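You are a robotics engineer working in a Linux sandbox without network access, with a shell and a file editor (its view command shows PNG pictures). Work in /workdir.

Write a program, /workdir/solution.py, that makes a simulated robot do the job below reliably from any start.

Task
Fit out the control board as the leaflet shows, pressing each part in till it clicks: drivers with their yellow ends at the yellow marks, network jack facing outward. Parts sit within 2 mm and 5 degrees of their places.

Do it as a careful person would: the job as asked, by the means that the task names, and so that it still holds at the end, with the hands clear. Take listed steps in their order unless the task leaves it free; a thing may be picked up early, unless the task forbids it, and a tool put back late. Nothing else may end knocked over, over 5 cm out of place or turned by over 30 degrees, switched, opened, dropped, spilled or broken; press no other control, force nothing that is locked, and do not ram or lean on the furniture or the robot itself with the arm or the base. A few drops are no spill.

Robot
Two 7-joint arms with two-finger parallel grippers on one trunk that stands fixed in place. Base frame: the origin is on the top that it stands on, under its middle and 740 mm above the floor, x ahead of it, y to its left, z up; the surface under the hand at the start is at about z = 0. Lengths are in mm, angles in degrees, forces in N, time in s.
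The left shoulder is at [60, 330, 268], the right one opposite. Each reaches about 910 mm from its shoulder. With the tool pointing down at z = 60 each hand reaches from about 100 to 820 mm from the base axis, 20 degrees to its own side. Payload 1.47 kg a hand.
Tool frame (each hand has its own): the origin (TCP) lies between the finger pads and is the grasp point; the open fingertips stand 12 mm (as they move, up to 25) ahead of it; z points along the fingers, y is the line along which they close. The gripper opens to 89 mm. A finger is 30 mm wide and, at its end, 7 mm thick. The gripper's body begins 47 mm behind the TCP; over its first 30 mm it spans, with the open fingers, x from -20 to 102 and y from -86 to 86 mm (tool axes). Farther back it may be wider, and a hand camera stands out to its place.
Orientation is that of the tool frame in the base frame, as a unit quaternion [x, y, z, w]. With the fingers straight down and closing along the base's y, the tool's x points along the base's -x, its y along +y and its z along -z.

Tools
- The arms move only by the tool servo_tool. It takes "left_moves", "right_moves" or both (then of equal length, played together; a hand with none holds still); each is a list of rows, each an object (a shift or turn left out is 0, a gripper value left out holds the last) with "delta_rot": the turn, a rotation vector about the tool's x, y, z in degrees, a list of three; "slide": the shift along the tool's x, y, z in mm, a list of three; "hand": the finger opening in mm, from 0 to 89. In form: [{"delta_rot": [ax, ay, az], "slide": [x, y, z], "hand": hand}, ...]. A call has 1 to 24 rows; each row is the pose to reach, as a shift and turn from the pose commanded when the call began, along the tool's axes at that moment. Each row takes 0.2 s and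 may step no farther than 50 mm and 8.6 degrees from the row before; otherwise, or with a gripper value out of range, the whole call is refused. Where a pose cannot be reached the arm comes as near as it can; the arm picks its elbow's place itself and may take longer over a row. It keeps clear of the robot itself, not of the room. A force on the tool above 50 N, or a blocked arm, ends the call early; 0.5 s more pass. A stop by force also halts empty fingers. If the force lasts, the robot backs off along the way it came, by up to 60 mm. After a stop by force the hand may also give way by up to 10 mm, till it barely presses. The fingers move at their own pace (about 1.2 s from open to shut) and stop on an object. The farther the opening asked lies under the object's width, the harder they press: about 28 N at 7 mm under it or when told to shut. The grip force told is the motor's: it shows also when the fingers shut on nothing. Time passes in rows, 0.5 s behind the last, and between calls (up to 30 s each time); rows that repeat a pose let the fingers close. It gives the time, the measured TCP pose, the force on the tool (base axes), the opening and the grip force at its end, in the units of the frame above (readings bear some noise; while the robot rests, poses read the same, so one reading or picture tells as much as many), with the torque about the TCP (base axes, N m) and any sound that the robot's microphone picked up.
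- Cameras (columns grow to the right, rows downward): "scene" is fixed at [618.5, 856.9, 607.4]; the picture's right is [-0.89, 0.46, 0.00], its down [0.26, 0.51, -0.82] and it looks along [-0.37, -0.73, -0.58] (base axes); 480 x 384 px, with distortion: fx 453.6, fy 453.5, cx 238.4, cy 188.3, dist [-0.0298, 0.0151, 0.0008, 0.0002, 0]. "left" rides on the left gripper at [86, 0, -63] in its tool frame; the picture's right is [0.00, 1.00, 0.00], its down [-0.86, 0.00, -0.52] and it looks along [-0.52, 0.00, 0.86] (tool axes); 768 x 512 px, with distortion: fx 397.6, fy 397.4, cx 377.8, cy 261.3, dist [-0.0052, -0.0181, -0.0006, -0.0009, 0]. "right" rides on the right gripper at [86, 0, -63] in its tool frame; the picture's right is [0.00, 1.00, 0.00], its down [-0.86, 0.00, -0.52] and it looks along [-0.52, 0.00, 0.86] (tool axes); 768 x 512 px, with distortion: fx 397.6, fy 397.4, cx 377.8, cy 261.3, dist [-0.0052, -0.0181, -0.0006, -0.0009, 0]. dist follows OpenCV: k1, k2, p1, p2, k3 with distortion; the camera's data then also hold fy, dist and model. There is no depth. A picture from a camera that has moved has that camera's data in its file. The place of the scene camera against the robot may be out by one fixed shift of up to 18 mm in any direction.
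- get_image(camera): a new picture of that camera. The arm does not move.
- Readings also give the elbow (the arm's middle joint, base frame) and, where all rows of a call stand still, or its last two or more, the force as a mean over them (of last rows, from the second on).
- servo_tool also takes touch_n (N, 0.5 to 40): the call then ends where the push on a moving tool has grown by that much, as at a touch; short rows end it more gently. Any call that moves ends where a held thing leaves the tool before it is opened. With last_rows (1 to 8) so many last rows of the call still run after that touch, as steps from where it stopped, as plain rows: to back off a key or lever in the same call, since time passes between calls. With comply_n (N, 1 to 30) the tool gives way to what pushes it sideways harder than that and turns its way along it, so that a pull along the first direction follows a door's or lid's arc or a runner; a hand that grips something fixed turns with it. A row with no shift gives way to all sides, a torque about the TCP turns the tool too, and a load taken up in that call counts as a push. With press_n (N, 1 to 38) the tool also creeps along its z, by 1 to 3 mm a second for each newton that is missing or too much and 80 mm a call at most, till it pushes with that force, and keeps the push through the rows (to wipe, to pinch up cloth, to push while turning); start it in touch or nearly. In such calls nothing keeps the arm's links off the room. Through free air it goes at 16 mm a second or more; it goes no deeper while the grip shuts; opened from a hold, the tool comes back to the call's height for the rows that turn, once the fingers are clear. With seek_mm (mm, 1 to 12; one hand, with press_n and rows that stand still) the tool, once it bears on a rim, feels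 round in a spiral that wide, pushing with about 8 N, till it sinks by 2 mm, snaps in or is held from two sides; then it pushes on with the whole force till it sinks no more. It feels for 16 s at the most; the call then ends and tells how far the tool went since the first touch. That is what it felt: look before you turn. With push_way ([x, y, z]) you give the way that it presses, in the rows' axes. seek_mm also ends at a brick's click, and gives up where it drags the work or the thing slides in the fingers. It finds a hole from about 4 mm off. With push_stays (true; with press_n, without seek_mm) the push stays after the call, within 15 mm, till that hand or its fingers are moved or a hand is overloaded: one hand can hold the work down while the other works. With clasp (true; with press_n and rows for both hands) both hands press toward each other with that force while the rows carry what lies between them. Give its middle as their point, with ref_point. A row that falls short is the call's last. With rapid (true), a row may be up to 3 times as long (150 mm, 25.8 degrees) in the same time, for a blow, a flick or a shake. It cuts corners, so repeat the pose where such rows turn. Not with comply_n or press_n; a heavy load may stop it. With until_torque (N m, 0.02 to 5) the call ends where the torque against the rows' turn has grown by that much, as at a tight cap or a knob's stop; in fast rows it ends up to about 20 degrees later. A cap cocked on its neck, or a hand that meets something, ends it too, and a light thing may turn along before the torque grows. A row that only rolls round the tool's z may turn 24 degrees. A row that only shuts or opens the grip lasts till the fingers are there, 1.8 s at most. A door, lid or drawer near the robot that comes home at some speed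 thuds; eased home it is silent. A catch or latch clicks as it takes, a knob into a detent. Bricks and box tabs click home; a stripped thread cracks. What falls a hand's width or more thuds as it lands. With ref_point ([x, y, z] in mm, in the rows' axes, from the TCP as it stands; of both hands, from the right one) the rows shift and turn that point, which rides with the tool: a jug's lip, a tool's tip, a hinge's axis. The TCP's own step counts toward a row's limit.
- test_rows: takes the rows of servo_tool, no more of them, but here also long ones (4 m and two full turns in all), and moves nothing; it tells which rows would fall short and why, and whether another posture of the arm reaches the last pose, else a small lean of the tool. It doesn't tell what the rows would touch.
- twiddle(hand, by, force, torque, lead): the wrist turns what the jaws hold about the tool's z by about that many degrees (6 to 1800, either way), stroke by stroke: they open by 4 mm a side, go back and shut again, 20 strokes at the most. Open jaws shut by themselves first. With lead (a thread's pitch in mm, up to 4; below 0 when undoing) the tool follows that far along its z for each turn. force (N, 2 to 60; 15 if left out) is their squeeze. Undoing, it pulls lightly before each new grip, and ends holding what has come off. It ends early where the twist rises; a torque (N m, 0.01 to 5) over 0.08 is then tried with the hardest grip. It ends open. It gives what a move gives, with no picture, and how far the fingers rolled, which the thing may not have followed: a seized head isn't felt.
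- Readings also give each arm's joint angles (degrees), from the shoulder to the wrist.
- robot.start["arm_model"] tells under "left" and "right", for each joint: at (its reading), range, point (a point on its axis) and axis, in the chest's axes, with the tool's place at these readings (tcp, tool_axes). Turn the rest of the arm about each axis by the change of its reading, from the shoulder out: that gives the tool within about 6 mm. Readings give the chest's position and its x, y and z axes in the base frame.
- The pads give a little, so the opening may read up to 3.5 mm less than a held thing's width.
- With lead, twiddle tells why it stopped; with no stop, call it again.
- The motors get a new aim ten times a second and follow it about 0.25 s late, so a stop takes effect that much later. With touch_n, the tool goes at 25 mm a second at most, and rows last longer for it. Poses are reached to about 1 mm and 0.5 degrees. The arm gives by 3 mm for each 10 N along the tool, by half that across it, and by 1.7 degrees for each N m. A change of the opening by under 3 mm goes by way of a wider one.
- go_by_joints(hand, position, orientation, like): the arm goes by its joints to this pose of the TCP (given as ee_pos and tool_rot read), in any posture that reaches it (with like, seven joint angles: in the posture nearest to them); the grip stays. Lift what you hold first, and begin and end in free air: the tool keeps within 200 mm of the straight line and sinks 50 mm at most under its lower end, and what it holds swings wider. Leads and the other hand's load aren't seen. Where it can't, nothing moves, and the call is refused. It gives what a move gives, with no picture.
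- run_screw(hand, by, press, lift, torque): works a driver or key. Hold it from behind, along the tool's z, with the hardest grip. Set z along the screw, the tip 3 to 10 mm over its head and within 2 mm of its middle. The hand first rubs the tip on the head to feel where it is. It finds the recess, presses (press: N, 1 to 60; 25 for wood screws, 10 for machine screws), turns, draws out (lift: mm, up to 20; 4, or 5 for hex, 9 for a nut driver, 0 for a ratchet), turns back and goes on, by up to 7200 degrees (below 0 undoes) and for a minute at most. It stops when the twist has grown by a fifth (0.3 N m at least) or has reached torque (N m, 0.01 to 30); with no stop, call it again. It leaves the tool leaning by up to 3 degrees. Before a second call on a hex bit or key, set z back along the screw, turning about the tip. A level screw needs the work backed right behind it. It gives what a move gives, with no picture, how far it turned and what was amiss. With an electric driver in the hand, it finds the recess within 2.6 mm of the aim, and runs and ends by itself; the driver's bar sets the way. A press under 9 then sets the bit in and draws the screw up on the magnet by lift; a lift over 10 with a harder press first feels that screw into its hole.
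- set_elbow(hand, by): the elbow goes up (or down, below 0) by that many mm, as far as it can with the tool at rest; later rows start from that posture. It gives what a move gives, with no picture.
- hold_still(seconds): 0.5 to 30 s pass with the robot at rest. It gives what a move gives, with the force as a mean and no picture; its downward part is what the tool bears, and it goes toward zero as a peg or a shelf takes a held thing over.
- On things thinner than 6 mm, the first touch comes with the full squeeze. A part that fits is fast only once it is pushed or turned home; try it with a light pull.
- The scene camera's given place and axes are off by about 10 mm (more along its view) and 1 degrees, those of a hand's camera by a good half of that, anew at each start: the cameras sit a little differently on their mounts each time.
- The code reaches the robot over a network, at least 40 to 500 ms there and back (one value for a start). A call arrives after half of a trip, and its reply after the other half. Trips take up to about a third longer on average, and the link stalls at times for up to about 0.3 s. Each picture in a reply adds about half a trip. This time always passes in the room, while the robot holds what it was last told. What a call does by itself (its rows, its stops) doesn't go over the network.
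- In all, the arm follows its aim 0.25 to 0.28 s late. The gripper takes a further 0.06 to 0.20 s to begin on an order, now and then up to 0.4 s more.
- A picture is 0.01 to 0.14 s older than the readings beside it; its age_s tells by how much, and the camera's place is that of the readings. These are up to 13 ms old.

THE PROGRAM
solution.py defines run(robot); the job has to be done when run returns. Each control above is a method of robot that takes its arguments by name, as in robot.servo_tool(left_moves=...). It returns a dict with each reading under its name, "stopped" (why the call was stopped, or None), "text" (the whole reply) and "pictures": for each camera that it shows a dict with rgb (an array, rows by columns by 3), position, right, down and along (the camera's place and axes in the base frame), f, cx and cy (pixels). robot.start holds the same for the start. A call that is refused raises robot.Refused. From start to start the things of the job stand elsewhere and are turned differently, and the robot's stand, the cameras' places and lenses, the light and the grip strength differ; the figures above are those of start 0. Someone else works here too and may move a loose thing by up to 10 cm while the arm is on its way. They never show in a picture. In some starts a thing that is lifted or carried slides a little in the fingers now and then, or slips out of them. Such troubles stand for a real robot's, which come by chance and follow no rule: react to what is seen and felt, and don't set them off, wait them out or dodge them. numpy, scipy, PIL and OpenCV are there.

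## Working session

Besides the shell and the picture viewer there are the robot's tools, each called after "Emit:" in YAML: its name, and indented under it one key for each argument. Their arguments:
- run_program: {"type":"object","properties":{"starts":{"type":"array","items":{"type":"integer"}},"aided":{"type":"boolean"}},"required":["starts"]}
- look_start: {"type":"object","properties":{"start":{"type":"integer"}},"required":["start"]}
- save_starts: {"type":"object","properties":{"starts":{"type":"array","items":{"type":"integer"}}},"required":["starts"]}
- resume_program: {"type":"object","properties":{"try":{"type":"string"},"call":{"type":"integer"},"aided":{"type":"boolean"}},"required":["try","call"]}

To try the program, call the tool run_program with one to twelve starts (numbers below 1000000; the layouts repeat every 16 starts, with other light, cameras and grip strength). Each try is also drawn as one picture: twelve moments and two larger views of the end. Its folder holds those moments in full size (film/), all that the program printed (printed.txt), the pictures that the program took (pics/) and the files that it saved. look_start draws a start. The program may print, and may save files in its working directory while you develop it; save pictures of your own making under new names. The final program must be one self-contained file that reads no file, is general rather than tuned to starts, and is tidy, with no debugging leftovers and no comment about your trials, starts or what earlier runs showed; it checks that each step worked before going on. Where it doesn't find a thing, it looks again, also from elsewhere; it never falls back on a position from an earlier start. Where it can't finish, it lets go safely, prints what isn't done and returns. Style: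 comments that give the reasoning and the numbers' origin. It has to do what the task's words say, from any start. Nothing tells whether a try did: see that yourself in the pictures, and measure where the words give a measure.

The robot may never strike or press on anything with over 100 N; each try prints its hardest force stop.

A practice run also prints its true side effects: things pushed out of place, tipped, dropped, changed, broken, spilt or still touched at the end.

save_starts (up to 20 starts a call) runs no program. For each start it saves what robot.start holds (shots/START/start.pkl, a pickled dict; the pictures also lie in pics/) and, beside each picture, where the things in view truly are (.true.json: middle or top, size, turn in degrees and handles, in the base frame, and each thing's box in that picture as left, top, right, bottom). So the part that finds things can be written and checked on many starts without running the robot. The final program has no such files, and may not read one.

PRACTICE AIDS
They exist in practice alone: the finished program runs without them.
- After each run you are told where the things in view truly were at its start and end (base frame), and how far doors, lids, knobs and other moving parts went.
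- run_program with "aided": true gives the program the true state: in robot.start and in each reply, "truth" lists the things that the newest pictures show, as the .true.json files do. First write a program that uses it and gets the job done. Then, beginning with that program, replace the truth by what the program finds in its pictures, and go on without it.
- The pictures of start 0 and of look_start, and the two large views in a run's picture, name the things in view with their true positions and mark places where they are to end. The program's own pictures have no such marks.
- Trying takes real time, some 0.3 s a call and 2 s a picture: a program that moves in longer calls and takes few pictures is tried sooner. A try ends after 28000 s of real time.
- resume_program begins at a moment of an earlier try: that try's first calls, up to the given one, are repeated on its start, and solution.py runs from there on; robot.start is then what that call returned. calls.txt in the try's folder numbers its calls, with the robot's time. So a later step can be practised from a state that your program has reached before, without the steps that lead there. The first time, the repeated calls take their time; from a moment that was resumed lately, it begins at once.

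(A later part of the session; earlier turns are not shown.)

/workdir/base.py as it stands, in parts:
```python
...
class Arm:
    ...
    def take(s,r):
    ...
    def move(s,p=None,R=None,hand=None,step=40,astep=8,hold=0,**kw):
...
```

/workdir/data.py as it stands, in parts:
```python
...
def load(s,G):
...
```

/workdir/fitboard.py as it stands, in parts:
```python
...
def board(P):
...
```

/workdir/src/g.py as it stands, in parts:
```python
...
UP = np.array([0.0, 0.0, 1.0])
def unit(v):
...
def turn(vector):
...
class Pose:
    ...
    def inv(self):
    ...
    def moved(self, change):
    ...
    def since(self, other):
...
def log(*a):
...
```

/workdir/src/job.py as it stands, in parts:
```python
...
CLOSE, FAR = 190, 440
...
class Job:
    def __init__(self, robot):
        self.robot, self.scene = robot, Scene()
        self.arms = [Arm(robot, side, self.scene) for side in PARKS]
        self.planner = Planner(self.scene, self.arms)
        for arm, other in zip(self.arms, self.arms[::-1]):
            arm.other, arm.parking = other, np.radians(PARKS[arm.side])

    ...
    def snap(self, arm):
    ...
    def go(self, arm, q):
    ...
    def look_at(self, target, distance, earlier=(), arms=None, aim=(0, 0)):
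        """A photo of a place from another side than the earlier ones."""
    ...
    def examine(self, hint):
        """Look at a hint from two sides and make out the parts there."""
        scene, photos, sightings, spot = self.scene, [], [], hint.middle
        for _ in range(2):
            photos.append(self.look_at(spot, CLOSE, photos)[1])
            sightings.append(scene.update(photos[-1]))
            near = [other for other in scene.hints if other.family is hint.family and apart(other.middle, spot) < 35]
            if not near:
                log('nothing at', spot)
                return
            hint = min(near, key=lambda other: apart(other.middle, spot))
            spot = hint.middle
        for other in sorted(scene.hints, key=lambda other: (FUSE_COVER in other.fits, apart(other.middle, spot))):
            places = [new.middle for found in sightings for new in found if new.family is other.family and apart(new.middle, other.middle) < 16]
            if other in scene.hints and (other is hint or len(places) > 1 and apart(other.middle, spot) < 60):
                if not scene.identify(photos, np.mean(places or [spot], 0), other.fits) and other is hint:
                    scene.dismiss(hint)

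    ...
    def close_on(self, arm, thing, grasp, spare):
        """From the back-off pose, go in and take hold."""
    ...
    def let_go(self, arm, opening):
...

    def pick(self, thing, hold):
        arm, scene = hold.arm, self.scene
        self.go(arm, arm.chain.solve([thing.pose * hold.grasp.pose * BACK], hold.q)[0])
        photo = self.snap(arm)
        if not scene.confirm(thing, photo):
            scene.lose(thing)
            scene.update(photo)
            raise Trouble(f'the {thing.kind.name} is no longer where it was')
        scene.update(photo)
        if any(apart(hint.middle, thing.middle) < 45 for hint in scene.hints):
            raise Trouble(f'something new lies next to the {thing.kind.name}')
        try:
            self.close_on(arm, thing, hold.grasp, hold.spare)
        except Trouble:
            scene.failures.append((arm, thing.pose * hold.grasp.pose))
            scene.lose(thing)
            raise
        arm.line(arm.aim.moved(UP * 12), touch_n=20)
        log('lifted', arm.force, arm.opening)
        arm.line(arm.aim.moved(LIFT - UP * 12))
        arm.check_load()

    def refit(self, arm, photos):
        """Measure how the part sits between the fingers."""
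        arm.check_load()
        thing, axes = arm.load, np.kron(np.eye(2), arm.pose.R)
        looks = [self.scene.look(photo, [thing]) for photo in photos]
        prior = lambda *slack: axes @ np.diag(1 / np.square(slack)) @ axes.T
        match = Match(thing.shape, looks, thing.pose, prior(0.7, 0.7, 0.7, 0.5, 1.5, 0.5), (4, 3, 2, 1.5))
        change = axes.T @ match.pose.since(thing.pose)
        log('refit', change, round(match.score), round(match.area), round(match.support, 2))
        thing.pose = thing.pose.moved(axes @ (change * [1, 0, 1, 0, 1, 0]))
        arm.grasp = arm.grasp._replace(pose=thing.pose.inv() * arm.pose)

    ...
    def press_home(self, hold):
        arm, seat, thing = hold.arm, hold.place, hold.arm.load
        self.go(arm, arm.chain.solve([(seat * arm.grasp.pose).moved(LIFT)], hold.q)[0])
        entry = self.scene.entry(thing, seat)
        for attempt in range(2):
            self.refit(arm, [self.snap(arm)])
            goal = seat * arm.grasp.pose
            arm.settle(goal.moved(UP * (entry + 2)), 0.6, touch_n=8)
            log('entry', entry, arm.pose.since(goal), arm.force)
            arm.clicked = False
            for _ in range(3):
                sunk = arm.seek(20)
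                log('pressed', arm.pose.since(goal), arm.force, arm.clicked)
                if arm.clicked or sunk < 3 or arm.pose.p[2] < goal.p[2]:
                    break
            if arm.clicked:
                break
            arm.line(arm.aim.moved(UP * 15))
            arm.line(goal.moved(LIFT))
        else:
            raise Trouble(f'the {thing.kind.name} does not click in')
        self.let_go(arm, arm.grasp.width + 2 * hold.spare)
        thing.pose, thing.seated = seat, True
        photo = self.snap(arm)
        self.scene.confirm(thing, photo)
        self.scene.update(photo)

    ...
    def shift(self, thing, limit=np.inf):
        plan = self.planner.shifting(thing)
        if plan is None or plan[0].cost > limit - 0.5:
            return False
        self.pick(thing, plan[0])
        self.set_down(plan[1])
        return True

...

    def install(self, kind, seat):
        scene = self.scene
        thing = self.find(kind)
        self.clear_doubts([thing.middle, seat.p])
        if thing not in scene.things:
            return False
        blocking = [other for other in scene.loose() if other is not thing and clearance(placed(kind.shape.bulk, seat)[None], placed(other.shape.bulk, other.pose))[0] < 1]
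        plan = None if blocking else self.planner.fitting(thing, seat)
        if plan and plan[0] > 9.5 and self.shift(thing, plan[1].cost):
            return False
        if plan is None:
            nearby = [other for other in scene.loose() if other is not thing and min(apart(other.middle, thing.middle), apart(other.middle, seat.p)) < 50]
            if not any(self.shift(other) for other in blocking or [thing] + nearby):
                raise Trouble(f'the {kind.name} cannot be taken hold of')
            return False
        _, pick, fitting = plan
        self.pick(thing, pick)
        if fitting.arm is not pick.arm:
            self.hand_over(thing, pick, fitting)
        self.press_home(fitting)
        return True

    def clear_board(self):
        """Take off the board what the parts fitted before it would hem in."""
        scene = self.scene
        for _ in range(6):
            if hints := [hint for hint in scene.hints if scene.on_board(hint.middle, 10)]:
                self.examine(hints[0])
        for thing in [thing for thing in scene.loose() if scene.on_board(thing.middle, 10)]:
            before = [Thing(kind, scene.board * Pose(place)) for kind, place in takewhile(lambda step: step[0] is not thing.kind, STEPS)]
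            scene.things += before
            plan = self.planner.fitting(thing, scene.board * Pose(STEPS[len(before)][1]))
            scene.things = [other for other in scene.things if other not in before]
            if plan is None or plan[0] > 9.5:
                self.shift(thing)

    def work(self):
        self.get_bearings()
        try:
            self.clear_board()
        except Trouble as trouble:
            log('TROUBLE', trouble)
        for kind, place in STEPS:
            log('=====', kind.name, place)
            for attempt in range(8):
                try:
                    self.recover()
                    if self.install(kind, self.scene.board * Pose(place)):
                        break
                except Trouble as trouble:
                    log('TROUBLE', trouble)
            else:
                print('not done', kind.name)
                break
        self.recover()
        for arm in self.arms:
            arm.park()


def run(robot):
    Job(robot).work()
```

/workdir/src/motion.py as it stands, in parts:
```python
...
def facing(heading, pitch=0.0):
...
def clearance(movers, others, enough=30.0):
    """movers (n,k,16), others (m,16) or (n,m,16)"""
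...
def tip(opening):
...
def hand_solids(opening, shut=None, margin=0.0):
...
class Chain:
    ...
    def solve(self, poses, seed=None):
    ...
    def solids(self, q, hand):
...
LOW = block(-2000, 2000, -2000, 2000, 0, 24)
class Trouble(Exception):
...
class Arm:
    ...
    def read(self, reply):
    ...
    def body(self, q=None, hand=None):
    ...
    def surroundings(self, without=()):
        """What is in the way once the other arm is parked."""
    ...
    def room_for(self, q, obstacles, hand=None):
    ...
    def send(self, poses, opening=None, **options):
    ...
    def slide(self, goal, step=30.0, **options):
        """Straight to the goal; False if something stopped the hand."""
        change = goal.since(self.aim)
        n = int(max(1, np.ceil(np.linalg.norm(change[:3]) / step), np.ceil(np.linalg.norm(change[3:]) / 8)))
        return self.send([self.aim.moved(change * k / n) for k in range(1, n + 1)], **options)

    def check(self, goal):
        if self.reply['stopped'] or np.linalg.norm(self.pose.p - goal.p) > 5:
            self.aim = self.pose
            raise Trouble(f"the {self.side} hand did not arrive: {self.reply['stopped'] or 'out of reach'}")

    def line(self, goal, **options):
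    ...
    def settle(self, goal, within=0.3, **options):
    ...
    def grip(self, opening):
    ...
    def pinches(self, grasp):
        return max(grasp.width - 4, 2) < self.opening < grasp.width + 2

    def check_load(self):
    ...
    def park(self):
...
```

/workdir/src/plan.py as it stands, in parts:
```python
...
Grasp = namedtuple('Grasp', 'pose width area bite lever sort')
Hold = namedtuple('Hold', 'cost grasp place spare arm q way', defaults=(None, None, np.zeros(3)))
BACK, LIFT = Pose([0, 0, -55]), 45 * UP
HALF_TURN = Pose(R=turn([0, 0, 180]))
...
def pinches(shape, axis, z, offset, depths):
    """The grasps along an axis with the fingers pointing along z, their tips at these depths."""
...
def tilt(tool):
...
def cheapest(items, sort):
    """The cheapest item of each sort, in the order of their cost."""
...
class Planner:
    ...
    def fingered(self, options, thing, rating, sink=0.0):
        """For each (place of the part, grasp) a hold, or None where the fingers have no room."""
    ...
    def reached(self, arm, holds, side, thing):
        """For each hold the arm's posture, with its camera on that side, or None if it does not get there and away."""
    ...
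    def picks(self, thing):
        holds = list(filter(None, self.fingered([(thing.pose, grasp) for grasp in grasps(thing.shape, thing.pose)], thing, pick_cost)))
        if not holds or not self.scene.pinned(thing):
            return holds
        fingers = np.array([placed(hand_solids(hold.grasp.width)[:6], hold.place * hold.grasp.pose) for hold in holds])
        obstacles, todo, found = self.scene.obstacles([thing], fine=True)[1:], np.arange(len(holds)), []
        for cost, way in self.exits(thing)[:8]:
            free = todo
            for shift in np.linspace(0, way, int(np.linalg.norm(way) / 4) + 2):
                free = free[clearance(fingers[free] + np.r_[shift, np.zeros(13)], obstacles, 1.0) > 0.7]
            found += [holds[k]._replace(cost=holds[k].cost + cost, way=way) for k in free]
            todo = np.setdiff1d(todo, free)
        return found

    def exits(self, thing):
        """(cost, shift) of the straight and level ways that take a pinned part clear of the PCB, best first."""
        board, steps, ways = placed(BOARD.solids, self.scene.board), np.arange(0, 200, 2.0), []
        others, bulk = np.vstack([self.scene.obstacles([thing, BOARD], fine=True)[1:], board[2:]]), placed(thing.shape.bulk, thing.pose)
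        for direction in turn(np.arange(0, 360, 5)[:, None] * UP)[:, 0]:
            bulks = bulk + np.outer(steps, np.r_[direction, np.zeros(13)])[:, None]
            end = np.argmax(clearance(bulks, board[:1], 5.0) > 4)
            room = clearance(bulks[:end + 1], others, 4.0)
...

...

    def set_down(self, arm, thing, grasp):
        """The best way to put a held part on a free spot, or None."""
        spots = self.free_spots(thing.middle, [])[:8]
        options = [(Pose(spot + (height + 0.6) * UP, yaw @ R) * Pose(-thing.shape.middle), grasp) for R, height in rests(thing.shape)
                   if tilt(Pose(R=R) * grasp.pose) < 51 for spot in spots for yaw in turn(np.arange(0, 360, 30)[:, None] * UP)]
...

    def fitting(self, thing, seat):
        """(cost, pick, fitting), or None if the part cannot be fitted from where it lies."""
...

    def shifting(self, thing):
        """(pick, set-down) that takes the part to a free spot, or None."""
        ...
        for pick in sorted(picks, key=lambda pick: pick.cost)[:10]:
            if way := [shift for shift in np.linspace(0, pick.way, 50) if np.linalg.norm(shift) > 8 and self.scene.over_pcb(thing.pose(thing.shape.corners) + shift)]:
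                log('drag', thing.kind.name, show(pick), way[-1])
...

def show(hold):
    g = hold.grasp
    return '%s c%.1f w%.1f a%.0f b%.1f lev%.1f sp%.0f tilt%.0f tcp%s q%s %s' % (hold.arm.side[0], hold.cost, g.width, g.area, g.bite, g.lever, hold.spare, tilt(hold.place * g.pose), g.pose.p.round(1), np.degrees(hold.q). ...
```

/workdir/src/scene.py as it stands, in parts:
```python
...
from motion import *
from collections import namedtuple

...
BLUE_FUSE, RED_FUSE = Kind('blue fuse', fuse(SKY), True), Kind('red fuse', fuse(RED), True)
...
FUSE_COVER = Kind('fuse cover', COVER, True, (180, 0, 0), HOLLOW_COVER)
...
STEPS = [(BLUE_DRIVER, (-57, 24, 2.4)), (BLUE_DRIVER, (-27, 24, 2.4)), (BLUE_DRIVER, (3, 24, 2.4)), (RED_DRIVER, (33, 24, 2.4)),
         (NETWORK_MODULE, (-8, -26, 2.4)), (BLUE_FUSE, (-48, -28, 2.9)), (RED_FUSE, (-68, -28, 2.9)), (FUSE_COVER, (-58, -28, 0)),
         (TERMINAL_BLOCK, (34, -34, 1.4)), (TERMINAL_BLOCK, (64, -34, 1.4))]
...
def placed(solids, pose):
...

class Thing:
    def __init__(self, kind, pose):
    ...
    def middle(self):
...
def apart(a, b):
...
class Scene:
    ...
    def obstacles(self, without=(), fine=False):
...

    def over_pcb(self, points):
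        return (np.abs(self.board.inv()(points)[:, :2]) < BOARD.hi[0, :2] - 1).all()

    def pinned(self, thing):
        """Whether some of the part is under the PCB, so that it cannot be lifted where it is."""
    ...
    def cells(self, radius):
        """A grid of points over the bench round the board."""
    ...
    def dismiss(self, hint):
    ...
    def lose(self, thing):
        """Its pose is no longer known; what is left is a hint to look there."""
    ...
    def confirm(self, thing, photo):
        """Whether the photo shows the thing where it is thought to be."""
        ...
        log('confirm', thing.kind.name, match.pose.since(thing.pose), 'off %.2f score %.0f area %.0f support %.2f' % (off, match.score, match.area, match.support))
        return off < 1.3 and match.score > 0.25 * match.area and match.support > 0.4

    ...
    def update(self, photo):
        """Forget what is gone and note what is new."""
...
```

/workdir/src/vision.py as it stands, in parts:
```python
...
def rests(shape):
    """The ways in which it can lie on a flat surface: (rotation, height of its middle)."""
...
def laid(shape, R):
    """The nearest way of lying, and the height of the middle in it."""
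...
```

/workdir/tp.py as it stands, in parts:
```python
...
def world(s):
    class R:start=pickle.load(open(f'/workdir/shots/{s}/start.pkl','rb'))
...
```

```bash
cd /workdir && python - <<'E'
def sub(f,a,b):
    s=open('src/'+f).read();assert s.count(a)==1,(f,a,s.count(a));open('src/'+f,'w').write(s.replace(a,b))
def between(f,a,b,new):
    s=open('src/'+f).read();i=s.index(a);j=s.index(b,i) if b else len(s);open('src/'+f,'w').write(s[:i]+new+s[j:])
sub('plan.py',"np.linalg.norm(shift) > 8 and self.scene.over_pcb(thing.pose(thing.shape.corners) + shift)","np.linalg.norm(shift) > 5 and self.scene.over_pcb(thing.middle + shift)")
sub('scene.py',"""    def over_pcb(self, points):
        return (np.abs(self.board.inv()(points)[:, :2]) < BOARD.hi[0, :2] - 1).all()""","""    def over_pcb(self, point):
        return (np.abs(self.board.inv()(point)[:2]) < BOARD.hi[0, :2] - 3).all()""")
sub('scene.py',"return off < 1.3 and match.score > 0.25 * match.area and match.support > 0.4",
 "coloured = match.score > 0.25 * match.area or thing.kind is FUSE_COVER and match.support > 0.7\n        return off < (2.0 if thing.seated else 1.3) and match.area > 30 and match.support > 0.4 and coloured")
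between('plan.py',"        options = [(Pose(spot + (height","    def fitting","""        hanging = facing(0) @ grasp.pose.R.T
        for ways in (rests(thing.shape), [(hanging, -((thing.shape.corners - thing.shape.middle) @ hanging[2]).min())]):
            options = [(Pose(spot + (height + 0.6) * UP, yaw @ R) * Pose(-thing.shape.middle), grasp) for R, height in ways
                       for spot in spots for yaw in turn(np.arange(0, 360, 30)[:, None] * UP)]
            holds = self.reached(arm, list(filter(None, self.fingered(options, thing, lambda grasp, lean: 0.03 * lean))), Pose(), thing)
            if any(holds):
                return min(filter(None, holds), key=lambda hold: hold.cost + 0.2 * apart(spots, hold.place(thing.shape.middle)).argmin())
        return None

""")
between('motion.py',"        n = int(max(1, np.ceil","    def check(self","""        length = np.linalg.norm(change[:3])
        n = int(max(1, np.ceil(length / step), np.ceil(np.linalg.norm(change[3:]) / 8)))
        shares = np.arange(1, n + 1) / n
        if 'touch_n' in options and length > 4:
            shares = np.r_[shares * (1 - 3 / length), 1 - np.array([2, 1, 0]) / length]
        return self.send([self.aim.moved(change * share) for share in shares], **options)

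""")
sub('motion.py',"max(grasp.width - 4, 2) <","max(grasp.width - 4, 0.5) <")
sub('job.py',"""                log('nothing at', spot)
                return
""","""                log('nothing at', spot)
                if np.isfinite(hint.distance):
                    scene.dismiss(hint)
                return
""")
between('job.py',"    def pick(self","    def refit(",'''    def take(self, thing, hold):
        """Take hold of a part where it lies and slide it along the hold's way."""
        arm, scene = hold.arm, self.scene
        self.go(arm, arm.chain.solve([thing.pose * hold.grasp.pose * BACK], hold.q)[0])
        photo = self.snap(arm)
        if not scene.confirm(thing, photo):
            scene.lose(thing)
            scene.update(photo)
            raise Trouble(f'the {thing.kind.name} is no longer where it was')
        scene.update(photo)
        if thing not in scene.things or any(apart(hint.middle, thing.middle) < 45 for hint in scene.hints):
            raise Trouble(f'something has changed next to the {thing.kind.name}')
        with self.or_leave(thing, hold):
            self.close_on(arm, thing, hold.grasp, hold.spare)
            if hold.way.any():
                arm.line(arm.aim.moved(hold.way), step=3, touch_n=14)
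                log('slid', arm.force, arm.opening)

    @contextmanager
    def or_leave(self, thing, hold):
        """After a trouble the part is left where it is, to be looked at again and taken in another way."""
        arm, tool = hold.arm, thing.pose * hold.grasp.pose
        try:
            yield
        except Trouble:
            self.scene.failures.append((arm, tool))
            self.scene.lose(thing)
            if arm.load:
                self.let_go(arm, hold.grasp.width + 2 * hold.spare)
            raise

    def pick(self, thing, hold):
        arm = hold.arm
        self.take(thing, hold)
        with self.or_leave(thing, hold):
            arm.line(arm.aim.moved(UP * 12), touch_n=14)
        log('lifted', arm.force, arm.opening)
        arm.line(arm.aim.moved(LIFT - UP * 12))
        arm.check_load()

''')
between('job.py',"        for attempt in range(2):\n            self.refit","            for _ in range(3):\n                sunk",'''        for _ in range(2):
            self.refit(arm, [self.snap(arm)])
            goal, arm.clicked = seat * arm.grasp.pose, False
            arm.settle(goal.moved(UP * (entry + 6)), 0.6, touch_n=8)
            if arm.slide(goal.moved(UP * (entry + 2)), touch_n=5) and np.linalg.norm(arm.force) < 3:
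                arm.settle(arm.aim, 0.6)
            log('entry', entry, arm.pose.since(goal), arm.force)
''')
between('job.py',"        photo = self.snap(arm)\n        self.scene.confirm(thing, photo)","    def set_down(",'''        photo = self.snap(arm)
        self.scene.update(photo)
        self.inspect([thing], [photo])

    def inspect(self, things, photos):
        """A fitted part that neither these photos nor two close looks show in its seat counts as loose again."""
        for thing in things:
            closer = []
            while not any(self.scene.confirm(thing, photo) for photo in closer[-1:] or photos):
                if len(closer) == 2:
                    self.scene.lose(thing)
                    raise Trouble(f'the {thing.kind.name} is not in its seat')
                closer.append(self.look_at(thing.middle, CLOSE, closer)[1])
            photos = photos + closer

''')
between('job.py',"        self.pick(thing, plan[0])","    def install(",'''        pick, set_down = plan
        if set_down:
            self.pick(thing, pick)
            self.set_down(set_down)
        else:
            self.take(thing, pick)
            self.let_go(pick.arm, pick.grasp.width + 2 * pick.spare)
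            self.scene.lose(thing)
        return True

    def recover(self):
        """Free the hands after a trouble."""
        for arm in sorted(self.arms, key=lambda arm: arm.load is not None):
            arm.aim = arm.pose
            if arm.load:
                arm.read(self.robot.hold_still(seconds=1))
            if arm.load and not arm.pinches(arm.grasp):
                self.scene.lose(arm.load)
                self.scene.unseen, arm.load = self.scene.cells(450), None
                arm.grip(10)
            if arm.room_for(arm.q, np.vstack([self.scene.obstacles(), LOW, arm.other.body()]))[0] < 3:
                arm.slide(arm.aim.moved(LIFT) if arm.load else arm.aim * BACK)
        for arm in self.arms:
            if arm.load:
                hold = self.planner.set_down(arm, arm.load, arm.grasp)
                if hold is None:
                    raise Trouble(f'there is no place to put the {arm.load.kind.name} down')
                self.set_down(hold)

''')
sub('job.py',"""        if thing not in scene.things:
            return False
""","""        if thing not in scene.things:
            return
""")
sub('job.py',"""plan[1].cost):
            return False""","""plan[1].cost):
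            return""")
sub('job.py',"""taken hold of')
            return False""","""taken hold of')
            return""")
sub('job.py',"""        self.press_home(fitting)
        return True
""","""        self.press_home(fitting)
""")
between('job.py',"    def work(self):","def run(",'''    def open_steps(self):
        fitted = [self.scene.board.inv()(thing.pose.p) for thing in self.scene.things if thing.seated]
        return [(kind, place) for kind, place in STEPS if not any(apart(np.array(place), other) < 1 for other in fitted)]

    def check_board(self):
        """Look over what is fitted, but for the fuses once the cover hides them."""
        things = [thing for thing in self.scene.things if thing.seated]
        hidden_kinds = (BLUE_FUSE, RED_FUSE) if any(thing.kind is FUSE_COVER for thing in things) else ()
        photo = self.look_at(self.scene.board.p, 1.3 * CLOSE)[1]
        self.inspect([thing for thing in things if thing.kind not in hidden_kinds], [photo])

    def persist(self, action, tries):
        """Do something, freeing the hands first; True once it has passed without a trouble."""
        for _ in range(tries):
            try:
                self.recover()
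                action()
                return True
            except (Trouble, self.robot.Refused) as trouble:
                self.trouble = trouble
                log('TROUBLE', trouble)
        return False

    def work(self):
        if not self.persist(self.get_bearings, 2):
            return
        self.persist(self.clear_board, 3)
        tries = Counter()
        while (steps := self.open_steps()) and tries[steps[0]] < 14:
            kind, place = steps[0]
            log('=====', kind.name, place)
            tries[steps[0]] += 1
            if self.persist(lambda: self.install(kind, self.scene.board * Pose(place)), 1):
                if [kind for kind, _ in self.open_steps()[:1]] in ([], [FUSE_COVER]) and self.open_steps() != steps:
                    self.persist(self.check_board, 2)

    def finish(self):
        self.persist(lambda: [arm.park() for arm in self.arms], 3)
        for arm in self.arms:
            if arm.load:
                arm.slide(arm.aim.moved(-UP * (arm.load.middle[2] - 5)), touch_n=3)
                self.let_go(arm, arm.grasp.width + 10)
        if steps := self.open_steps():
            print('Not fitted:', ', '.join(kind.name for kind, _ in steps), f'({self.trouble})')


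''')
sub('job.py',"    Job(robot).work()","    job = Job(robot)\n    job.work()\n    job.finish()")
sub('job.py',"self.robot, self.scene = robot, Scene()","self.robot, self.scene, self.trouble = robot, Scene(), None")
sub('job.py',"        fitted = [self.scene.board","        fitted = [self.scene.board")
sub('scene.py',"from collections import namedtuple","from collections import Counter, namedtuple\nfrom contextlib import contextmanager")
E
cat > /tmp/t6.py <<'E'
import sys;sys.path[:0]=['/workdir/src','/workdir']
from tp import *
J=world(4);sc=J.scene
for t in sc.things:print(t.kind.name,t.pose,t.middle)
print(sc.rack,sc.sheet)
t=[t for t in sc.things if t.kind is BLUE_FUSE][0]
P=J.planner.picks(t);print(len(P))
P=cheapest(P,lambda p:p.grasp.sort);print(len(P))
out=[]
for arm,side in product(J.arms,(Pose(),HALF_TURN)):
    for p in P:
        tool=p.place*p.grasp.pose*side;q=arm.chain.solve([tool]);
        if np.isfinite(q[0,0]):
            S=arm.chain.solids(q,hand_solids(40)[6:])[0];O=arm.surroundings([t])
            G=np.array([[clearance(s[None,None],o[None])[0] for o in O] for s in S]);i,j=np.unravel_index(G.argmin(),G.shape)
            out.append((arm.room_for(q,O,hand_solids(40)[6:])[0],arm.side,i,j,round(p.cost,1),p.grasp.width,p.grasp.area,round(tilt(tool)),tool.R[:,2].round(2),tool.R[:,0].round(2),np.degrees(q[0]).round()))
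out.sort(key=lambda o:-o[0])
for o in out[:14]:print(*o)
E
python /tmp/t6.py
```

```text
blue fuse [85.2 69.   1.4] [-71.6  87.4  -7.4] [89.3  60.41  1.81]
blue driver [572. 487.   0.] [150.   0.   0.] [572.   487.    10.85]
blue driver [327. 434.   0.] [174.   0.   0.] [327.   434.    10.85]
blue driver [584. 366.   0.] [38.  0.  0.] [584.   366.    10.85]
fuse cover [510. 259.   0.] [81.  0.  0.] [510.   259.    12.85]
network module [392. 147.   0.] [16.  0.  0.] [392.  147.   11.7]
red fuse [189.6 273.9   1.6] [80.4 87.7  6.1] [192.19 283.08   1.95]
red driver [293. 371.   0.] [-127.    0.    0.] [293.   371.    10.85]
terminal block [270.3 120.2   8.9] [-123.5   87.1 -167.5] [278.18 127.78   8.35]
terminal block [359.  90.   0.] [104.   0.   0.] [359.02  90.01  10.95]
[240.  76.   0.] [-128.    0.    0.] [489.9  72.7   5.4] [-134.    -0.   -29.6]
149
34
15.615510866631656 left 7 7 4.9 18.4 7.75 35 [ 0.25 -0.52 -0.82] [ 0.36 -0.74  0.57] [  84.  -13.    0.  173. -139.   17.  157.]
15.329626273629358 left 10 0 4.9 18.4 7.75 35 [ 0.25 -0.52 -0.82] [-0.36  0.74 -0.57] [  84.  -13.    0.  173. -139.   17.  -23.]
9.917260095309928 left 6 7 3.9 19.0 14.75 35 [ 0.25 -0.52 -0.82] [-0.36  0.74 -0.57] [  83.  -12.    0.  171. -140.   17.  -22.]
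9.915945157437879 left 7 7 3.9 19.0 14.75 35 [ 0.25 -0.52 -0.82] [ 0.36 -0.74  0.57] [  83.  -12.    0.  171. -140.   17.  158.]
7.0689312870322105 left 6 7 4.1 19.0 10.0 35 [ 0.25 -0.52 -0.82] [-0.36  0.74 -0.57] [  83.  -11.    0.  171. -141.   17.  -22.]
7.067805112564148 left 7 7 4.1 19.0 10.0 35 [ 0.25 -0.52 -0.82] [ 0.36 -0.74  0.57] [  83.  -11.    0.  171. -141.   17.  158.]
5.890147530848445 right 8 7 4.3 18.4 8.75 25 [ 0.18 -0.38 -0.91] [ 0.4  -0.81  0.42] [ 91.  22.   0. 123. -12.  59. 163.]
5.890140189300492 right 8 7 4.3 18.4 8.75 25 [ 0.18 -0.38 -0.91] [-0.4   0.81 -0.42] [ 91.  22.   0. 123. -12.  59. -17.]
-2.302069684868485 right 8 8 3.3 19.0 13.75 25 [ 0.18 -0.38 -0.91] [ 0.4  -0.81  0.42] [ 90.  20.   0. 125. -12.  58. 163.]
-2.302080906994078 right 8 8 3.3 19.0 13.75 25 [ 0.18 -0.38 -0.91] [-0.4   0.81 -0.42] [ 90.  20.   0. 125. -12.  58. -17.]
-3.7920860537142786 right 8 8 3.8 19.0 10.0 25 [ 0.18 -0.38 -0.91] [ 0.4  -0.81  0.42] [ 90.  20.   0. 126. -12.  58. 163.]
-3.7920979741471044 right 8 8 3.8 19.0 10.0 25 [ 0.18 -0.38 -0.91] [-0.4   0.81 -0.42] [ 90.  20.   0. 126. -12.  58. -17.]
-8.425603041903642 left 8 8 2.4 18.4 18.25 0 [-0.01 -0.   -1.  ] [ 0.44 -0.9   0.  ] [ 85. -12.   0. 172.   1.  21.  20.]
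-8.425612941533721 left 8 8 2.4 18.4 18.25 0 [-0.01 -0.   -1.  ] [-0.44  0.9  -0.  ] [  85.  -12.    0.  172.    1.   21. -160.]
```

Emit:
look_start:
  start: 4

```text
time: 0.0
left_ee_pos: [352.3, 460.8, 350.3]
left_tool_rot: [0.0, 1.0, 0.0, 0.0]
left_ft_force: [-0.3, 0.3, -0.3]
left_wrist_torque: [-0.01, -0.02, 0.01]
left_grip_width: 88.7
left_grasp_force: 0.2
left_joint angles: [-41.2, -31.4, 12.4, 124.9, 6.4, 85.9, 148.9]
left_elbow: [-10.9, 248.5, 548.2]
right_ee_pos: [455.0, 83.5, 281.7]
right_tool_rot: [0.0, 1.0, 0.0, 0.0]
right_ft_force: [-0.7, -1.3, 0.4]
right_wrist_torque: [0.01, 0.0, 0.0]
right_grip_width: 89.0
right_grasp_force: 0.0
right_joint angles: [42.3, 19.0, 4.9, 83.7, -1.6, 77.4, -132.7]
right_elbow: [163.2, -228.9, 527.2]
chest position: [-0.0, -0.1, 267.8]
chest axes: [[1.0, 0.0, 0.0], [0.0, 1.0, 0.0], [0.0, 0.0, 1.0]]
pictures: runs/024_start4/pics/000_scene.png, runs/024_start4/pics/000_right.png, runs/024_start4/pics/000_left.png
```

```bash
cd /workdir && cat >> /tmp/t6.py <<'E'
seat=sc.board*Pose(STEPS[5][1])
for k in range(2):
    print(J.planner.fitting(t,seat) is not None);print(J.planner.shifting(t) is not None)
    R,h=laid(t.shape,t.pose.R);t.pose=Pose([*t.middle[:2],h],R)*Pose(-t.shape.middle)
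E
python /tmp/t6.py | tail -9; time python tp.py "range(16)" | cut -c1-250
```

```text
-3.7920979741471044 right 8 8 3.8 19.0 10.0 25 [ 0.18 -0.38 -0.91] [-0.4   0.81 -0.42] [ 90.  20.   0. 126. -12.  58. -17.]
-8.425603041903642 left 8 8 2.4 18.4 18.25 0 [-0.01 -0.   -1.  ] [ 0.44 -0.9   0.  ] [ 85. -12.   0. 172.   1.  21.  20.]
-8.425612941533721 left 8 8 2.4 18.4 18.25 0 [-0.01 -0.   -1.  ] [-0.44  0.9  -0.  ] [  85.  -12.    0.  172.    1.   21. -160.]
plan blue fuse None
False
False
plan blue fuse None
False
False
== start 0
[274. 286.   2.] 1.0s (plan, blue fuse, (11.5, l c6.0 w18.4 a8 b2.4 lev0.5 sp5 tilt15 tcp[-27  0  1.5] q[  6 -17  0 173  25  33 -139.] , r c3.2 w4.7 a83 b4.2 lev0.0 sp5 tilt0 tcp[ 0  0 39.8] q[ 63 53  0 67 -0 61 -72.] )) [array([ 91, -30,   0, 168, -
[218. 269.   2.] 1.3s (plan, red fuse, (7.8, r c2.6 w18.4 a14 b3.0 lev0.1 sp5 tilt0 tcp[-24.2  0  -3.7] q[75 46 0 85 -0 50 -1.] , l c2.6 w4.7 a128 b6.6 lev0.0 sp3 tilt0 tcp[ 0  0 37.4] q[ 8 -7  0 158 -0 29 -37.] )) [array([ 68,  26,   0, 110,  45,  6
== start 1
[407. 152.   3.] 0.7s (plan, blue fuse, None) (shift, blue fuse, r c1.8 w19.0 a42 b3.8 lev0.2 sp5 tilt1 tcp[-23.4  0  21.4] q[ 53 38  0 97  1 45 -67.] , r c0.0 w19.0 a42 b3.8 lev0.2 sp5 tilt0 tcp[-23.4  0  21.4] q[ 56 16  0 135  0 29 -4.] ) None
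[401.  61.   3.] 1.3s (plan, red fuse, (7.7, r c2.7 w18.4 a14 b3.0 lev0.2 sp5 tilt0 tcp[-24.3  0  -3.4] q[ 48 25  0 120 -0 35 -50.] , l c2.6 w4.7 a128 b6.6 lev0.0 sp3 tilt0 tcp[ 0  0 37.4] q[ 8 -7  0 158 -0 29 -37.] )) [array([  73,   22,    0,  119,
== start 2
[424.  48.   2.] 1.1s (plan, blue fuse, (7.2, r c2.7 w18.4 a14 b3.0 lev0.2 sp5 tilt0 tcp[-24.4  0  -3.4] q[ 48  27  0 116  -0  36 -103.] , l c2.1 w4.7 a128 b6.6 lev0.0 sp5 tilt0 tcp[ 0  0 37.4] q[ 10 -9  0 161 -0 29 145.] )) [array([ 72,  26,   0, 11
[559. 206.   2.] 1.1s (plan, red fuse, (10.4, l c4.2 w18.4 a12 b2.7 lev0.3 sp5 tilt7 tcp[-25.7  0  -0.7] q[ 14 25  0 123 -2 25  9.] , r c3.8 w4.7 a92 b5.0 lev0.0 sp3 tilt0 tcp[ 0 0 39.] q[ 62 58  0 57  0 65 107.] )) [array([ 64,  31,   0, 100,  27,  
== start 3
[389.  11.   2.] 2.1s (plan, blue fuse, (7.3, r c2.7 w18.4 a13 b3.0 lev0.2 sp5 tilt0 tcp[-24.3  0  -3.6] q[ 47  20  0 129  -0  31 -120.] , l c2.1 w4.7 a128 b6.6 lev0.0 sp5 tilt0 tcp[ 0  0 37.4] q[ 10 -9  0 161  0 29 145.] )) [array([ 49,  38,   0,  9
[ 245. -103.    1.] 2.0s (plan, red fuse, (7.5, r c2.6 w18.4 a14 b3.2 lev0.1 sp5 tilt1 tcp[-23.6  0  -4.4] q[ 53 -4  0 163  1 22 120.] , l c2.5 w4.7 a137 b7.4 lev0.0 sp3 tilt0 tcp[ 0  0 36.6] q[ 8 -7  0 158  0 29 143.] )) [array([  74,   23,    0,  1
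== start 4
[89. 60.  2.] 0.7s (plan, blue fuse, None) None
[192. 283.   2.] 1.0s (plan, red fuse, (7.9, r c3.0 w18.4 a13 b3.0 lev0.2 sp5 tilt0 tcp[-24.3  0  -3.6] q[78 42 0 91 0 47 3.] , l c2.6 w4.7 a128 b6.6 lev0.0 sp3 tilt0 tcp[ 0  0 37.4] q[ 8 -7  0 158 -0 29 -37.] )) [array([71, 41,  0, 84, -9, 36, 41]),
[278. 128.   8.] 4.8s (plan, terminal block, (6.7, r c2.8 w7.0 a28 b4.3 lev5.0 sp5 tilt25 tcp[-30.5 -0.2 -0.2] q[ 62  38  0  94  7  72 -166.] , l c1.5 w12.8 a168 b10.1 lev0.1 sp5 tilt0 tcp[ 0 -0 36.3] q[ 24 -18  0 169  -0  29 -111.] )) [array([ 72,  
== start 5
[218. 141.  18.] 0.8s (plan, blue fuse, (10.4, r c4.4 w4.7 a27 b4.2 lev7.1 sp2 tilt0 tcp[ 0 -20  37.7] q[ 74 22  0 122 -0 37 -79.] [-18 18  0.], r c5.9 w4.7 a27 b4.2 lev7.1 sp5 tilt0 tcp[ 0 -20  37.7] q[ 68 35  0 98 -0 47 -67.] )) False
[277. 209.  18.] 0.7s (plan, red fuse, (11.7, l c5.5 w4.7 a62 b5.4 lev3.2 sp2 tilt25 tcp[ 0 -3.3 40.6] q[ 18  -6  0 157  21  50 -156.] [-11 11  0.], l c6.0 w4.7 a62 b5.4 lev3.2 sp3 tilt25 tcp[ 0 -3.3 40.6] q[ 29  0  0 147 -8 57 170.] )) False
[337. 106.   7.] 1.3s (plan, terminal block, (11.9, r c5.0 w21.9 a11 b2.0 lev4.7 sp5 tilt35 tcp[ 6.5 -29.9 11 ] q[ 46  27  0 120  55  44 -127.] , l c4.4 w15.8 a94 b8.5 lev1.9 sp2 tilt0 tcp[ 0 12.4 35.5] q[ 53 -18  0 170 -0 29  8.] )) [array([ 41,  48
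== start 6
[331. 320.   2.] 0.7s (plan, red fuse, None) (shift, red fuse, l c2.1 w19.0 a44 b4.0 lev0.2 sp5 tilt0 tcp[-23.2  0  21.7] q[ 1 -12  0 171 -1 21 -15.] , l c0.1 w19.0 a44 b4.0 lev0.2 sp5 tilt1 tcp[-23.2  0  21.7] q[ 48  9  0 146 -0 26 169.] ) None
== start 7
[287. 147.  18.] 1.7s (plan, red fuse, None) None
== start 8
[257.  17.   2.] 2.8s (plan, blue fuse, (7.2, r c2.8 w18.4 a14 b3.0 lev0.1 sp5 tilt0 tcp[-24.2  0  -3.7] q[ 62 10  0 144 -0 26 89.] , l c2.1 w4.7 a128 b6.6 lev0.0 sp5 tilt0 tcp[ 0  0 37.4] q[ 10 -9  0 161 -0 29 145.] )) [array([ 49,  45,   0,  86,  1
[472. 340.   2.] 2.0s (plan, red fuse, (8.3, l c2.6 w18.4 a14 b3.0 lev0.1 sp5 tilt0 tcp[-24.2  0  -3.7] q[ -3  13  0 140  -0  27 -123.] , r c3.3 w4.7 a128 b6.6 lev0.0 sp3 tilt0 tcp[ 0  0 37.4] q[ 62 58  0 57  0 65 -73.] )) [array([ -12,   46,    0,  
== start 9
[415. 210.  17.] 1.0s (plan, blue fuse, (7.9, l c3.4 w4.7 a52 b3.2 lev1.9 sp3 tilt0 tcp[ 0  9.5 40.7] q[ 20  3  0 148 -0 29 118.] [15 -7 0.], l c4.3 w4.7 a52 b3.2 lev1.9 sp5 tilt0 tcp[ 0  9.5 40.7] q[ 9 -12  0 162 -0 30 -36.] )) False
[450. 128.   2.] 1.3s (plan, red fuse, (8.2, r c3.3 w18.4 a14 b3.0 lev0.2 sp5 tilt0 tcp[-24.3  0  -3.5] q[ 50  38  0  98  -0  44 -138.] , l c2.6 w4.7 a128 b6.6 lev0.0 sp3 tilt0 tcp[ 0  0 37.4] q[ 8 -7  0 158 -0 29 -37.] )) [array([  71,   41,    0,  
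[76. -2. 11.] 3.1s (plan, terminal block, None) (shift, terminal block, l c2.7 w12.8 a52 b7.0 lev4.7 sp5 tilt45 tcp[25.8 -0 29 ] q[ 68  26  0 123  27  71 -161.] , l c1.6 w12.8 a52 b7.0 lev4.7 sp5 tilt45 tcp[25.8 -0 29 ] q[ 59  25  0 125  42  64 -152.
== start 10
[330. 109.   7.] 0.7s (plan, blue fuse, None) (shift, blue fuse, r c1.7 w19.0 a48 b6.0 lev0.0 sp5 tilt0 tcp[-22.1  0  8.3] q[ 57 26  0 119  0 35 -61.] , r c0.0 w19.0 a48 b6.0 lev0.0 sp5 tilt0 tcp[-22.1  0  8.3] q[ 52  19  0 130  -0  31 -158.] ) None
[235. 160.   8.] 3.0s (plan, red fuse, (7.2, r c2.5 w0.8 a30 b5.7 lev4.5 sp5 tilt1 tcp[ 0 26 -8.5] q[ 68 27  0 116 -0 38 83.] , l c2.3 w4.7 a182 b9.8 lev0.0 sp3 tilt0 tcp[ 0  0 34.2] q[ 8 -7  0 158 -0 28 -37.] )) [array([ 69,  31,   0, 104,  39,  68,
== start 11
[ 168. -113.    2.] 1.4s (plan, blue fuse, (7.2, l c2.4 w18.4 a19 b3.1 lev0.1 sp5 tilt0 tcp[-24.1  0  -2.3] q[ 76 20  0 129 -0 31  3.] , r c2.3 w4.7 a110 b5.8 lev0.0 sp5 tilt0 tcp[ 0  0 38.2] q[ 66 33  0 100  0 46 -69.] )) [array([-32,  12,   0, 133,
[ 16. 160.   2.] 0.8s (plan, red fuse, None) (shift, red fuse, l c3.3 w19.0 a15 b2.9 lev0.7 sp5 tilt25 tcp[-27.5  0  16.6] q[125 -19  0 175 -29 44 -29.] , l c1.1 w19.0 a15 b2.9 lev0.7 sp5 tilt25 tcp[-27.5  0  16.6] q[ 80 32  0 106 -5 66 -7.] ) None
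== start 12
[169. 189.   2.] 1.0s (plan, blue fuse, (7.5, r c3.0 w18.4 a14 b3.0 lev0.1 sp5 tilt0 tcp[-24.2  0  -3.6] q[ 78 27  0 118 -0 36  9.] , l c2.1 w4.7 a128 b6.6 lev0.0 sp5 tilt0 tcp[ 0  0 37.4] q[ 10 -9  0 161 -0 29 145.] )) [array([  82,   17,    0,  124
== start 13
[260. -13.   2.] 2.5s (plan, blue fuse, (7.2, l c2.7 w18.4 a14 b3.0 lev0.2 sp5 tilt0 tcp[-24.3  0  -3.6] q[ 62 10  0 144 -0 26 104.] , r c2.1 w4.7 a128 b6.6 lev0.0 sp5 tilt0 tcp[ 0  0 37.4] q[ 66 34  0 100  0 46 -69.] )) [array([ 83,  11,   0, 133, -
[199.  31.   3.] 0.6s (plan, red fuse, None) (shift, red fuse, r c1.5 w19.0 a44 b4.0 lev0.2 sp5 tilt0 tcp[-23.7  0  10.6] q[ 69  9  0 146  -0  25 -147.] , r c0.0 w19.0 a44 b4.0 lev0.2 sp5 tilt1 tcp[-23.7  0  10.6] q[ 60  4  0 153  0 22 -0.] ) None
== start 14
[484. 168.   2.] 2.8s (plan, blue fuse, (7.2, r c2.7 w18.4 a14 b3.0 lev0.1 sp5 tilt0 tcp[-24.2  0  -3.7] q[ 49  52  0  73  0  55 -137.] , l c2.1 w4.7 a128 b6.6 lev0.0 sp5 tilt0 tcp[ 0  0 37.4] q[ 10 -9  0 161 -0 29 145.] )) [array([  40,   24,    0, 
[191.  32.   2.] 1.7s (plan, red fuse, (7.7, r c2.6 w18.4 a14 b3.0 lev0.1 sp5 tilt0 tcp[-24.2  0  -3.7] q[ 70  6  0 149  0 24 -15.] , l c2.6 w4.7 a128 b6.6 lev0.0 sp3 tilt0 tcp[ 0  0 37.4] q[ 8 -7  0 158 -0 29 -37.] )) [array([  45,   41,    0,   90,
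== start 15
[238. 277.   2.] 1.9s (plan, blue fuse, (7.1, r c2.6 w18.4 a14 b3.0 lev0.1 sp5 tilt0 tcp[-24.2  0  -3.7] q[75 44 0 87 -0 48 62.] , l c2.1 w4.7 a128 b6.6 lev0.0 sp5 tilt0 tcp[ 0  0 37.4] q[ 10 -9  0 161  0 29 145.] )) [array([  71,   26,    0,  112,  
real	5m40.650s
user	5m21.462s
sys	0m18.353s
```

```bash
cd /workdir && cat > /tmp/t6.py <<'E'
import sys;sys.path[:0]=['/workdir/src','/workdir']
from tp import *
J=world(4);sc=J.scene
t=[t for t in sc.things if t.kind is BLUE_FUSE][0]
R,h=laid(t.shape,t.pose.R);t.pose=Pose([*t.middle[:2],h],R)*Pose(-t.shape.middle)
P=J.planner.picks(t);P=cheapest(P,lambda p:p.grasp.sort);print(len(P))
out=[]
for arm,side in product(J.arms,(Pose(),HALF_TURN)):
    for p in P:
        tool=p.place*p.grasp.pose*side;q=arm.chain.solve([tool]);O=arm.surroundings([t]);H=hand_solids(40)[6:]
        if np.isfinite(q[0,0]):
            qq=arm.chain.solve([tool,tool*BACK,tool.moved(LIFT),tool*Pose([0,0,-30])],q[0])
            out.append((arm.room_for(qq,O,H).round(),arm.side,round(p.cost,1),p.grasp.width,p.grasp.area,round(p.grasp.bite,1),round(tilt(tool)),tool.R[:,2].round(2),tool.R[:,0].round(2),np.degrees(qq[:,5]).round(),np.degrees(q[0]).round()))
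out.sort(key=lambda o:-o[0][0])
for o in out[:16]:print(*o)
E
python /tmp/t6.py
```

```text
33
[ 15. -inf -inf -inf] left 4.8 18.4 8.0 2.1 35 [ 0.25 -0.52 -0.82] [-0.36  0.74 -0.57] [17. nan nan nan] [  84.  -13.    0.  173. -138.   17.  -24.]
[ 15. -inf -inf -inf] left 4.8 18.4 8.0 2.1 35 [ 0.25 -0.52 -0.82] [ 0.36 -0.74  0.57] [17. nan nan nan] [  84.  -13.    0.  173. -138.   17.  156.]
[  8. -inf -inf -inf] left 3.9 19.0 13.25 2.3 35 [ 0.25 -0.52 -0.82] [-0.36  0.74 -0.57] [17. nan nan nan] [  83.  -12.    0.  171. -139.   17.  -23.]
[  8. -inf -inf -inf] left 3.9 19.0 13.25 2.3 35 [ 0.25 -0.52 -0.82] [ 0.36 -0.74  0.57] [17. nan nan nan] [  83.  -12.    0.  171. -139.   17.  157.]
[  7. -inf -inf -inf] left 4.1 19.0 10.0 2.8 35 [ 0.25 -0.52 -0.82] [-0.36  0.74 -0.57] [17. nan nan nan] [  83.  -11.    0.  171. -140.   17.  -23.]
[  7. -inf -inf -inf] left 4.1 19.0 10.0 2.8 35 [ 0.25 -0.52 -0.82] [ 0.36 -0.74  0.57] [17. nan nan nan] [  83.  -11.    0.  171. -140.   17.  157.]
[ 6. -7. 11. -2.] right 4.2 18.4 9.0 2.2 25 [ 0.18 -0.38 -0.91] [-0.39  0.82 -0.42] [58. 67. 65. 63.] [ 91.  22.   0. 123. -12.  58. -16.]
[ 6. -7. 10. -2.] right 4.2 18.4 9.0 2.2 25 [ 0.18 -0.38 -0.91] [ 0.39 -0.82  0.42] [58. 67. 65. 63.] [ 91.  22.   0. 123. -12.  58. 164.]
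[-3.  3.  3.  8.] right 3.4 19.0 13.75 2.8 25 [ 0.18 -0.38 -0.91] [-0.39  0.82 -0.42] [58. 66. 64. 62.] [ 90.  20.   0. 126. -12.  58. -17.]
[-3.  3.  3.  8.] right 3.4 19.0 13.75 2.8 25 [ 0.18 -0.38 -0.91] [ 0.39 -0.82  0.42] [58. 66. 64. 62.] [ 90.  20.   0. 126. -12.  58. 163.]
[-4.  4.  1.  9.] right 3.8 19.0 10.0 2.9 25 [ 0.18 -0.38 -0.91] [-0.39  0.82 -0.42] [57. 66. 64. 62.] [ 90.  20.   0. 126. -12.  57. -17.]
[-4.  4.  1.  9.] right 3.8 19.0 10.0 2.9 25 [ 0.18 -0.38 -0.91] [ 0.39 -0.82  0.42] [57. 66. 64. 62.] [ 90.  20.   0. 126. -12.  57. 163.]
[-9. 12.  9. -3.] left 2.3 18.4 19.25 3.1 0 [-0.  0. -1.] [-0.44  0.9   0.  ] [21. 37. 34. 30.] [  85.  -12.    0.  171.   -0.   21. -159.]
[-9. 12.  9. -3.] left 2.3 18.4 19.25 3.1 0 [-0.  0. -1.] [ 0.44 -0.9  -0.  ] [21. 37. 34. 30.] [ 85. -12.   0. 171.  -0.  21.  21.]
[-9. 12.  9. -3.] right 2.3 18.4 19.25 3.1 0 [-0.  0. -1.] [-0.44  0.9   0.  ] [26. 36. 34. 31.] [ 87.  11.   0. 143.   0.  26. -29.]
[-9. 16.  3.  6.] right 2.8 19.0 21.25 2.4 15 [ 0.11 -0.23 -0.97] [-0.42  0.87 -0.26] [45. 54. 52. 50.] [ 88.  15.   0. 134. -10.  45. -20.]
```

View /workdir/runs/024_start4/pics/000_scene.png

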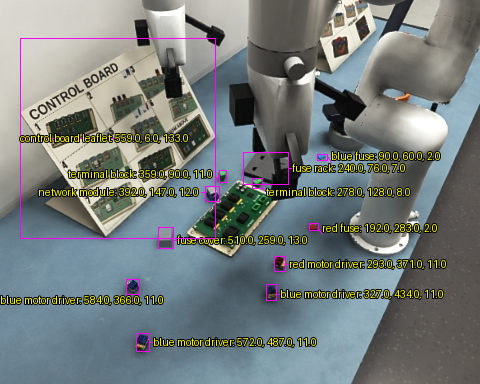

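```bash
cd /workdir && python - <<'E'
def sub(f,a,b):
    s=open('src/'+f).read();assert s.count(a)==1,(f,a,s.count(a));open('src/'+f,'w').write(s.replace(a,b))
sub('plan.py',"""

def show(hold):""","""
    def nudging(self, thing):
        \"\"\"A push with the back of the shut fingers that takes the part to where there is more room, or None.\"\"\"
        floor, obstacles = thing.pose(thing.shape.corners)[:, 2].min(), self.scene.obstacles([thing], fine=True)
        obstacles = obstacles[obstacles[:, 2] + (np.abs(obstacles[:, 5:12:3]) * obstacles[:, 12:15]).sum(1) + obstacles[:, 15] > floor + 0.8]
        bulk, post, holds = placed(thing.shape.bulk, thing.pose), rod(thing.middle, thing.middle + 110 * UP, 0)[None], []
        for heading, lean in product(range(0, 360, 15), (0, 20, 35)):
            R = facing(heading) @ turn([lean, 0, 0])
            direction, tool = facing(heading)[:, 1], Pose([*thing.middle[:2], floor + 1], R) * Pose([0, -8, -tip(16)])
            fingers, steps = placed(hand_solids(0)[:6], tool), np.outer(np.arange(0, 70, 2), direction)
            behind = steps[np.argmax(clearance(shifted(fingers, -steps), bulk, 3.0) > 2)]
            tight = [clearance(shifted(solids, steps - back), obstacles, 2.0) for solids, back in ((bulk, 0), (fingers, behind))]
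            free = np.cumprod((tight[0] > min(tight[0][0] - 0.3, 0.5)) & (tight[1] > 0.7))
            room = clearance(shifted(post, steps), obstacles, 70.0) * free
            if room.max() > room[0] + 3:
                grasp = Grasp(thing.pose.inv() * tool.moved(-behind), 0, 0, 0, 0, None)
                holds.append(Hold(0.02 * lean - room.max() / 20, grasp, thing.pose, 0, way=steps[room.argmax()]))
        holds = [hold for arm, side in product(self.arms, (Pose(), HALF_TURN)) for hold in self.reached(arm, holds, side, thing) if hold]
        log('nudge', thing.kind.name, [show(hold) for hold in sorted(holds, key=lambda hold: hold.cost)[:3]])
        return min(holds, key=lambda hold: hold.cost, default=None)


def show(hold):""")
sub('plan.py',"clearance(fingers[free] + np.r_[shift, np.zeros(13)], obstacles, 1.0)","clearance(fingers[free] + np.pad(shift, (0, 13)), obstacles, 1.0)")
sub('plan.py',"bulks = bulk + np.outer(steps, np.r_[direction, np.zeros(13)])[:, None]","bulks = shifted(bulk, np.outer(steps, direction))")
sub('scene.py',"class Thing:","def shifted(solids, shifts):\n    return solids + np.pad(shifts, ((0, 0), (0, 13)))[:, None]\n\n\nclass Thing:")
sub('job.py','''    def take(self, thing, hold):
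        """Take hold of a part where it lies and slide it along the hold's way."""
        arm, scene''','''    def approach(self, thing, hold):
        """Go to the back-off pose and make sure that the part and its surroundings are still as planned."""
        arm, scene''')
sub('job.py','''{thing.kind.name}')
        with self.or_leave(thing, hold):
            self.close_on''','''{thing.kind.name}')

    def take(self, thing, hold):
        """Take hold of a part where it lies and slide it along the hold's way."""
        arm = hold.arm
        self.approach(thing, hold)
        with self.or_leave(thing, hold):
            self.close_on''')
sub('job.py','''    def recover(self):''','''    def nudge(self, thing):
        hold = None if self.scene.pinned(thing) else self.planner.nudging(thing)
        if hold is None:
            return False
        arm, tool = hold.arm, thing.pose * hold.grasp.pose
        self.approach(thing, hold)
        with self.or_leave(thing, hold):
            arm.settle(tool * Pose([0, 0, -24]), 1.0, opening=0)
            arm.settle(tool, 0.5, touch_n=8)
            arm.line(tool.moved(hold.way), step=4, touch_n=8)
            arm.line(arm.aim.moved(LIFT - 2 * unit(hold.way)), opening=20)
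        thing.pose = thing.pose.moved(hold.way)
        self.scene.lose(thing)
        return True

    def recover(self):''')
sub('job.py',"""            if not any(self.shift(other) for other in blocking or [thing] + nearby):""","""            if not any(move(other) for move in (self.shift, self.nudge) for other in blocking or [thing] + nearby):""")
sub('job.py',"""                self.shift(thing)

""","""                if not self.shift(thing):
                    self.nudge(thing)

""")
E
cat > /tmp/t6.py <<'E'
import sys;sys.path[:0]=['/workdir/src','/workdir']
from tp import *
J=world(4);sc=J.scene
t=[t for t in sc.things if t.kind is BLUE_FUSE][0]
R,h=laid(t.shape,t.pose.R);t.pose=Pose([*t.middle[:2],h],R)*Pose(-t.shape.middle)
t0=time.time();p=J.planner.nudging(t);print(time.time()-t0,p.place*p.grasp.pose,(p.place*p.grasp.pose).R.T)
t.pose=t.pose.moved(p.way);J.planner.fitting(t,sc.board*Pose(STEPS[5][1])) or J.planner.shifting(t)
for u,v in ((-42,24),(14,-26),(0,0),(68,8),(-32,-30)):
    t.pose=sc.board*Pose([u,v,h],R)*Pose(-t.shape.middle);print(u,v,len(J.planner.picks(t)));J.planner.nudging(t)
E
python /tmp/t6.py | cut -c1-400
```

```text
nudge blue fuse []Traceback (most recent call last):
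  File "/tmp/t6.py", line 6, in <module>
    t0=time.time();p=J.planner.nudging(t);print(time.time()-t0,p.place*p.grasp.pose,(p.place*p.grasp.pose).R.T)
                                                               ^^^^^^^
AttributeError: 'NoneType' object has no attribute 'place'
```

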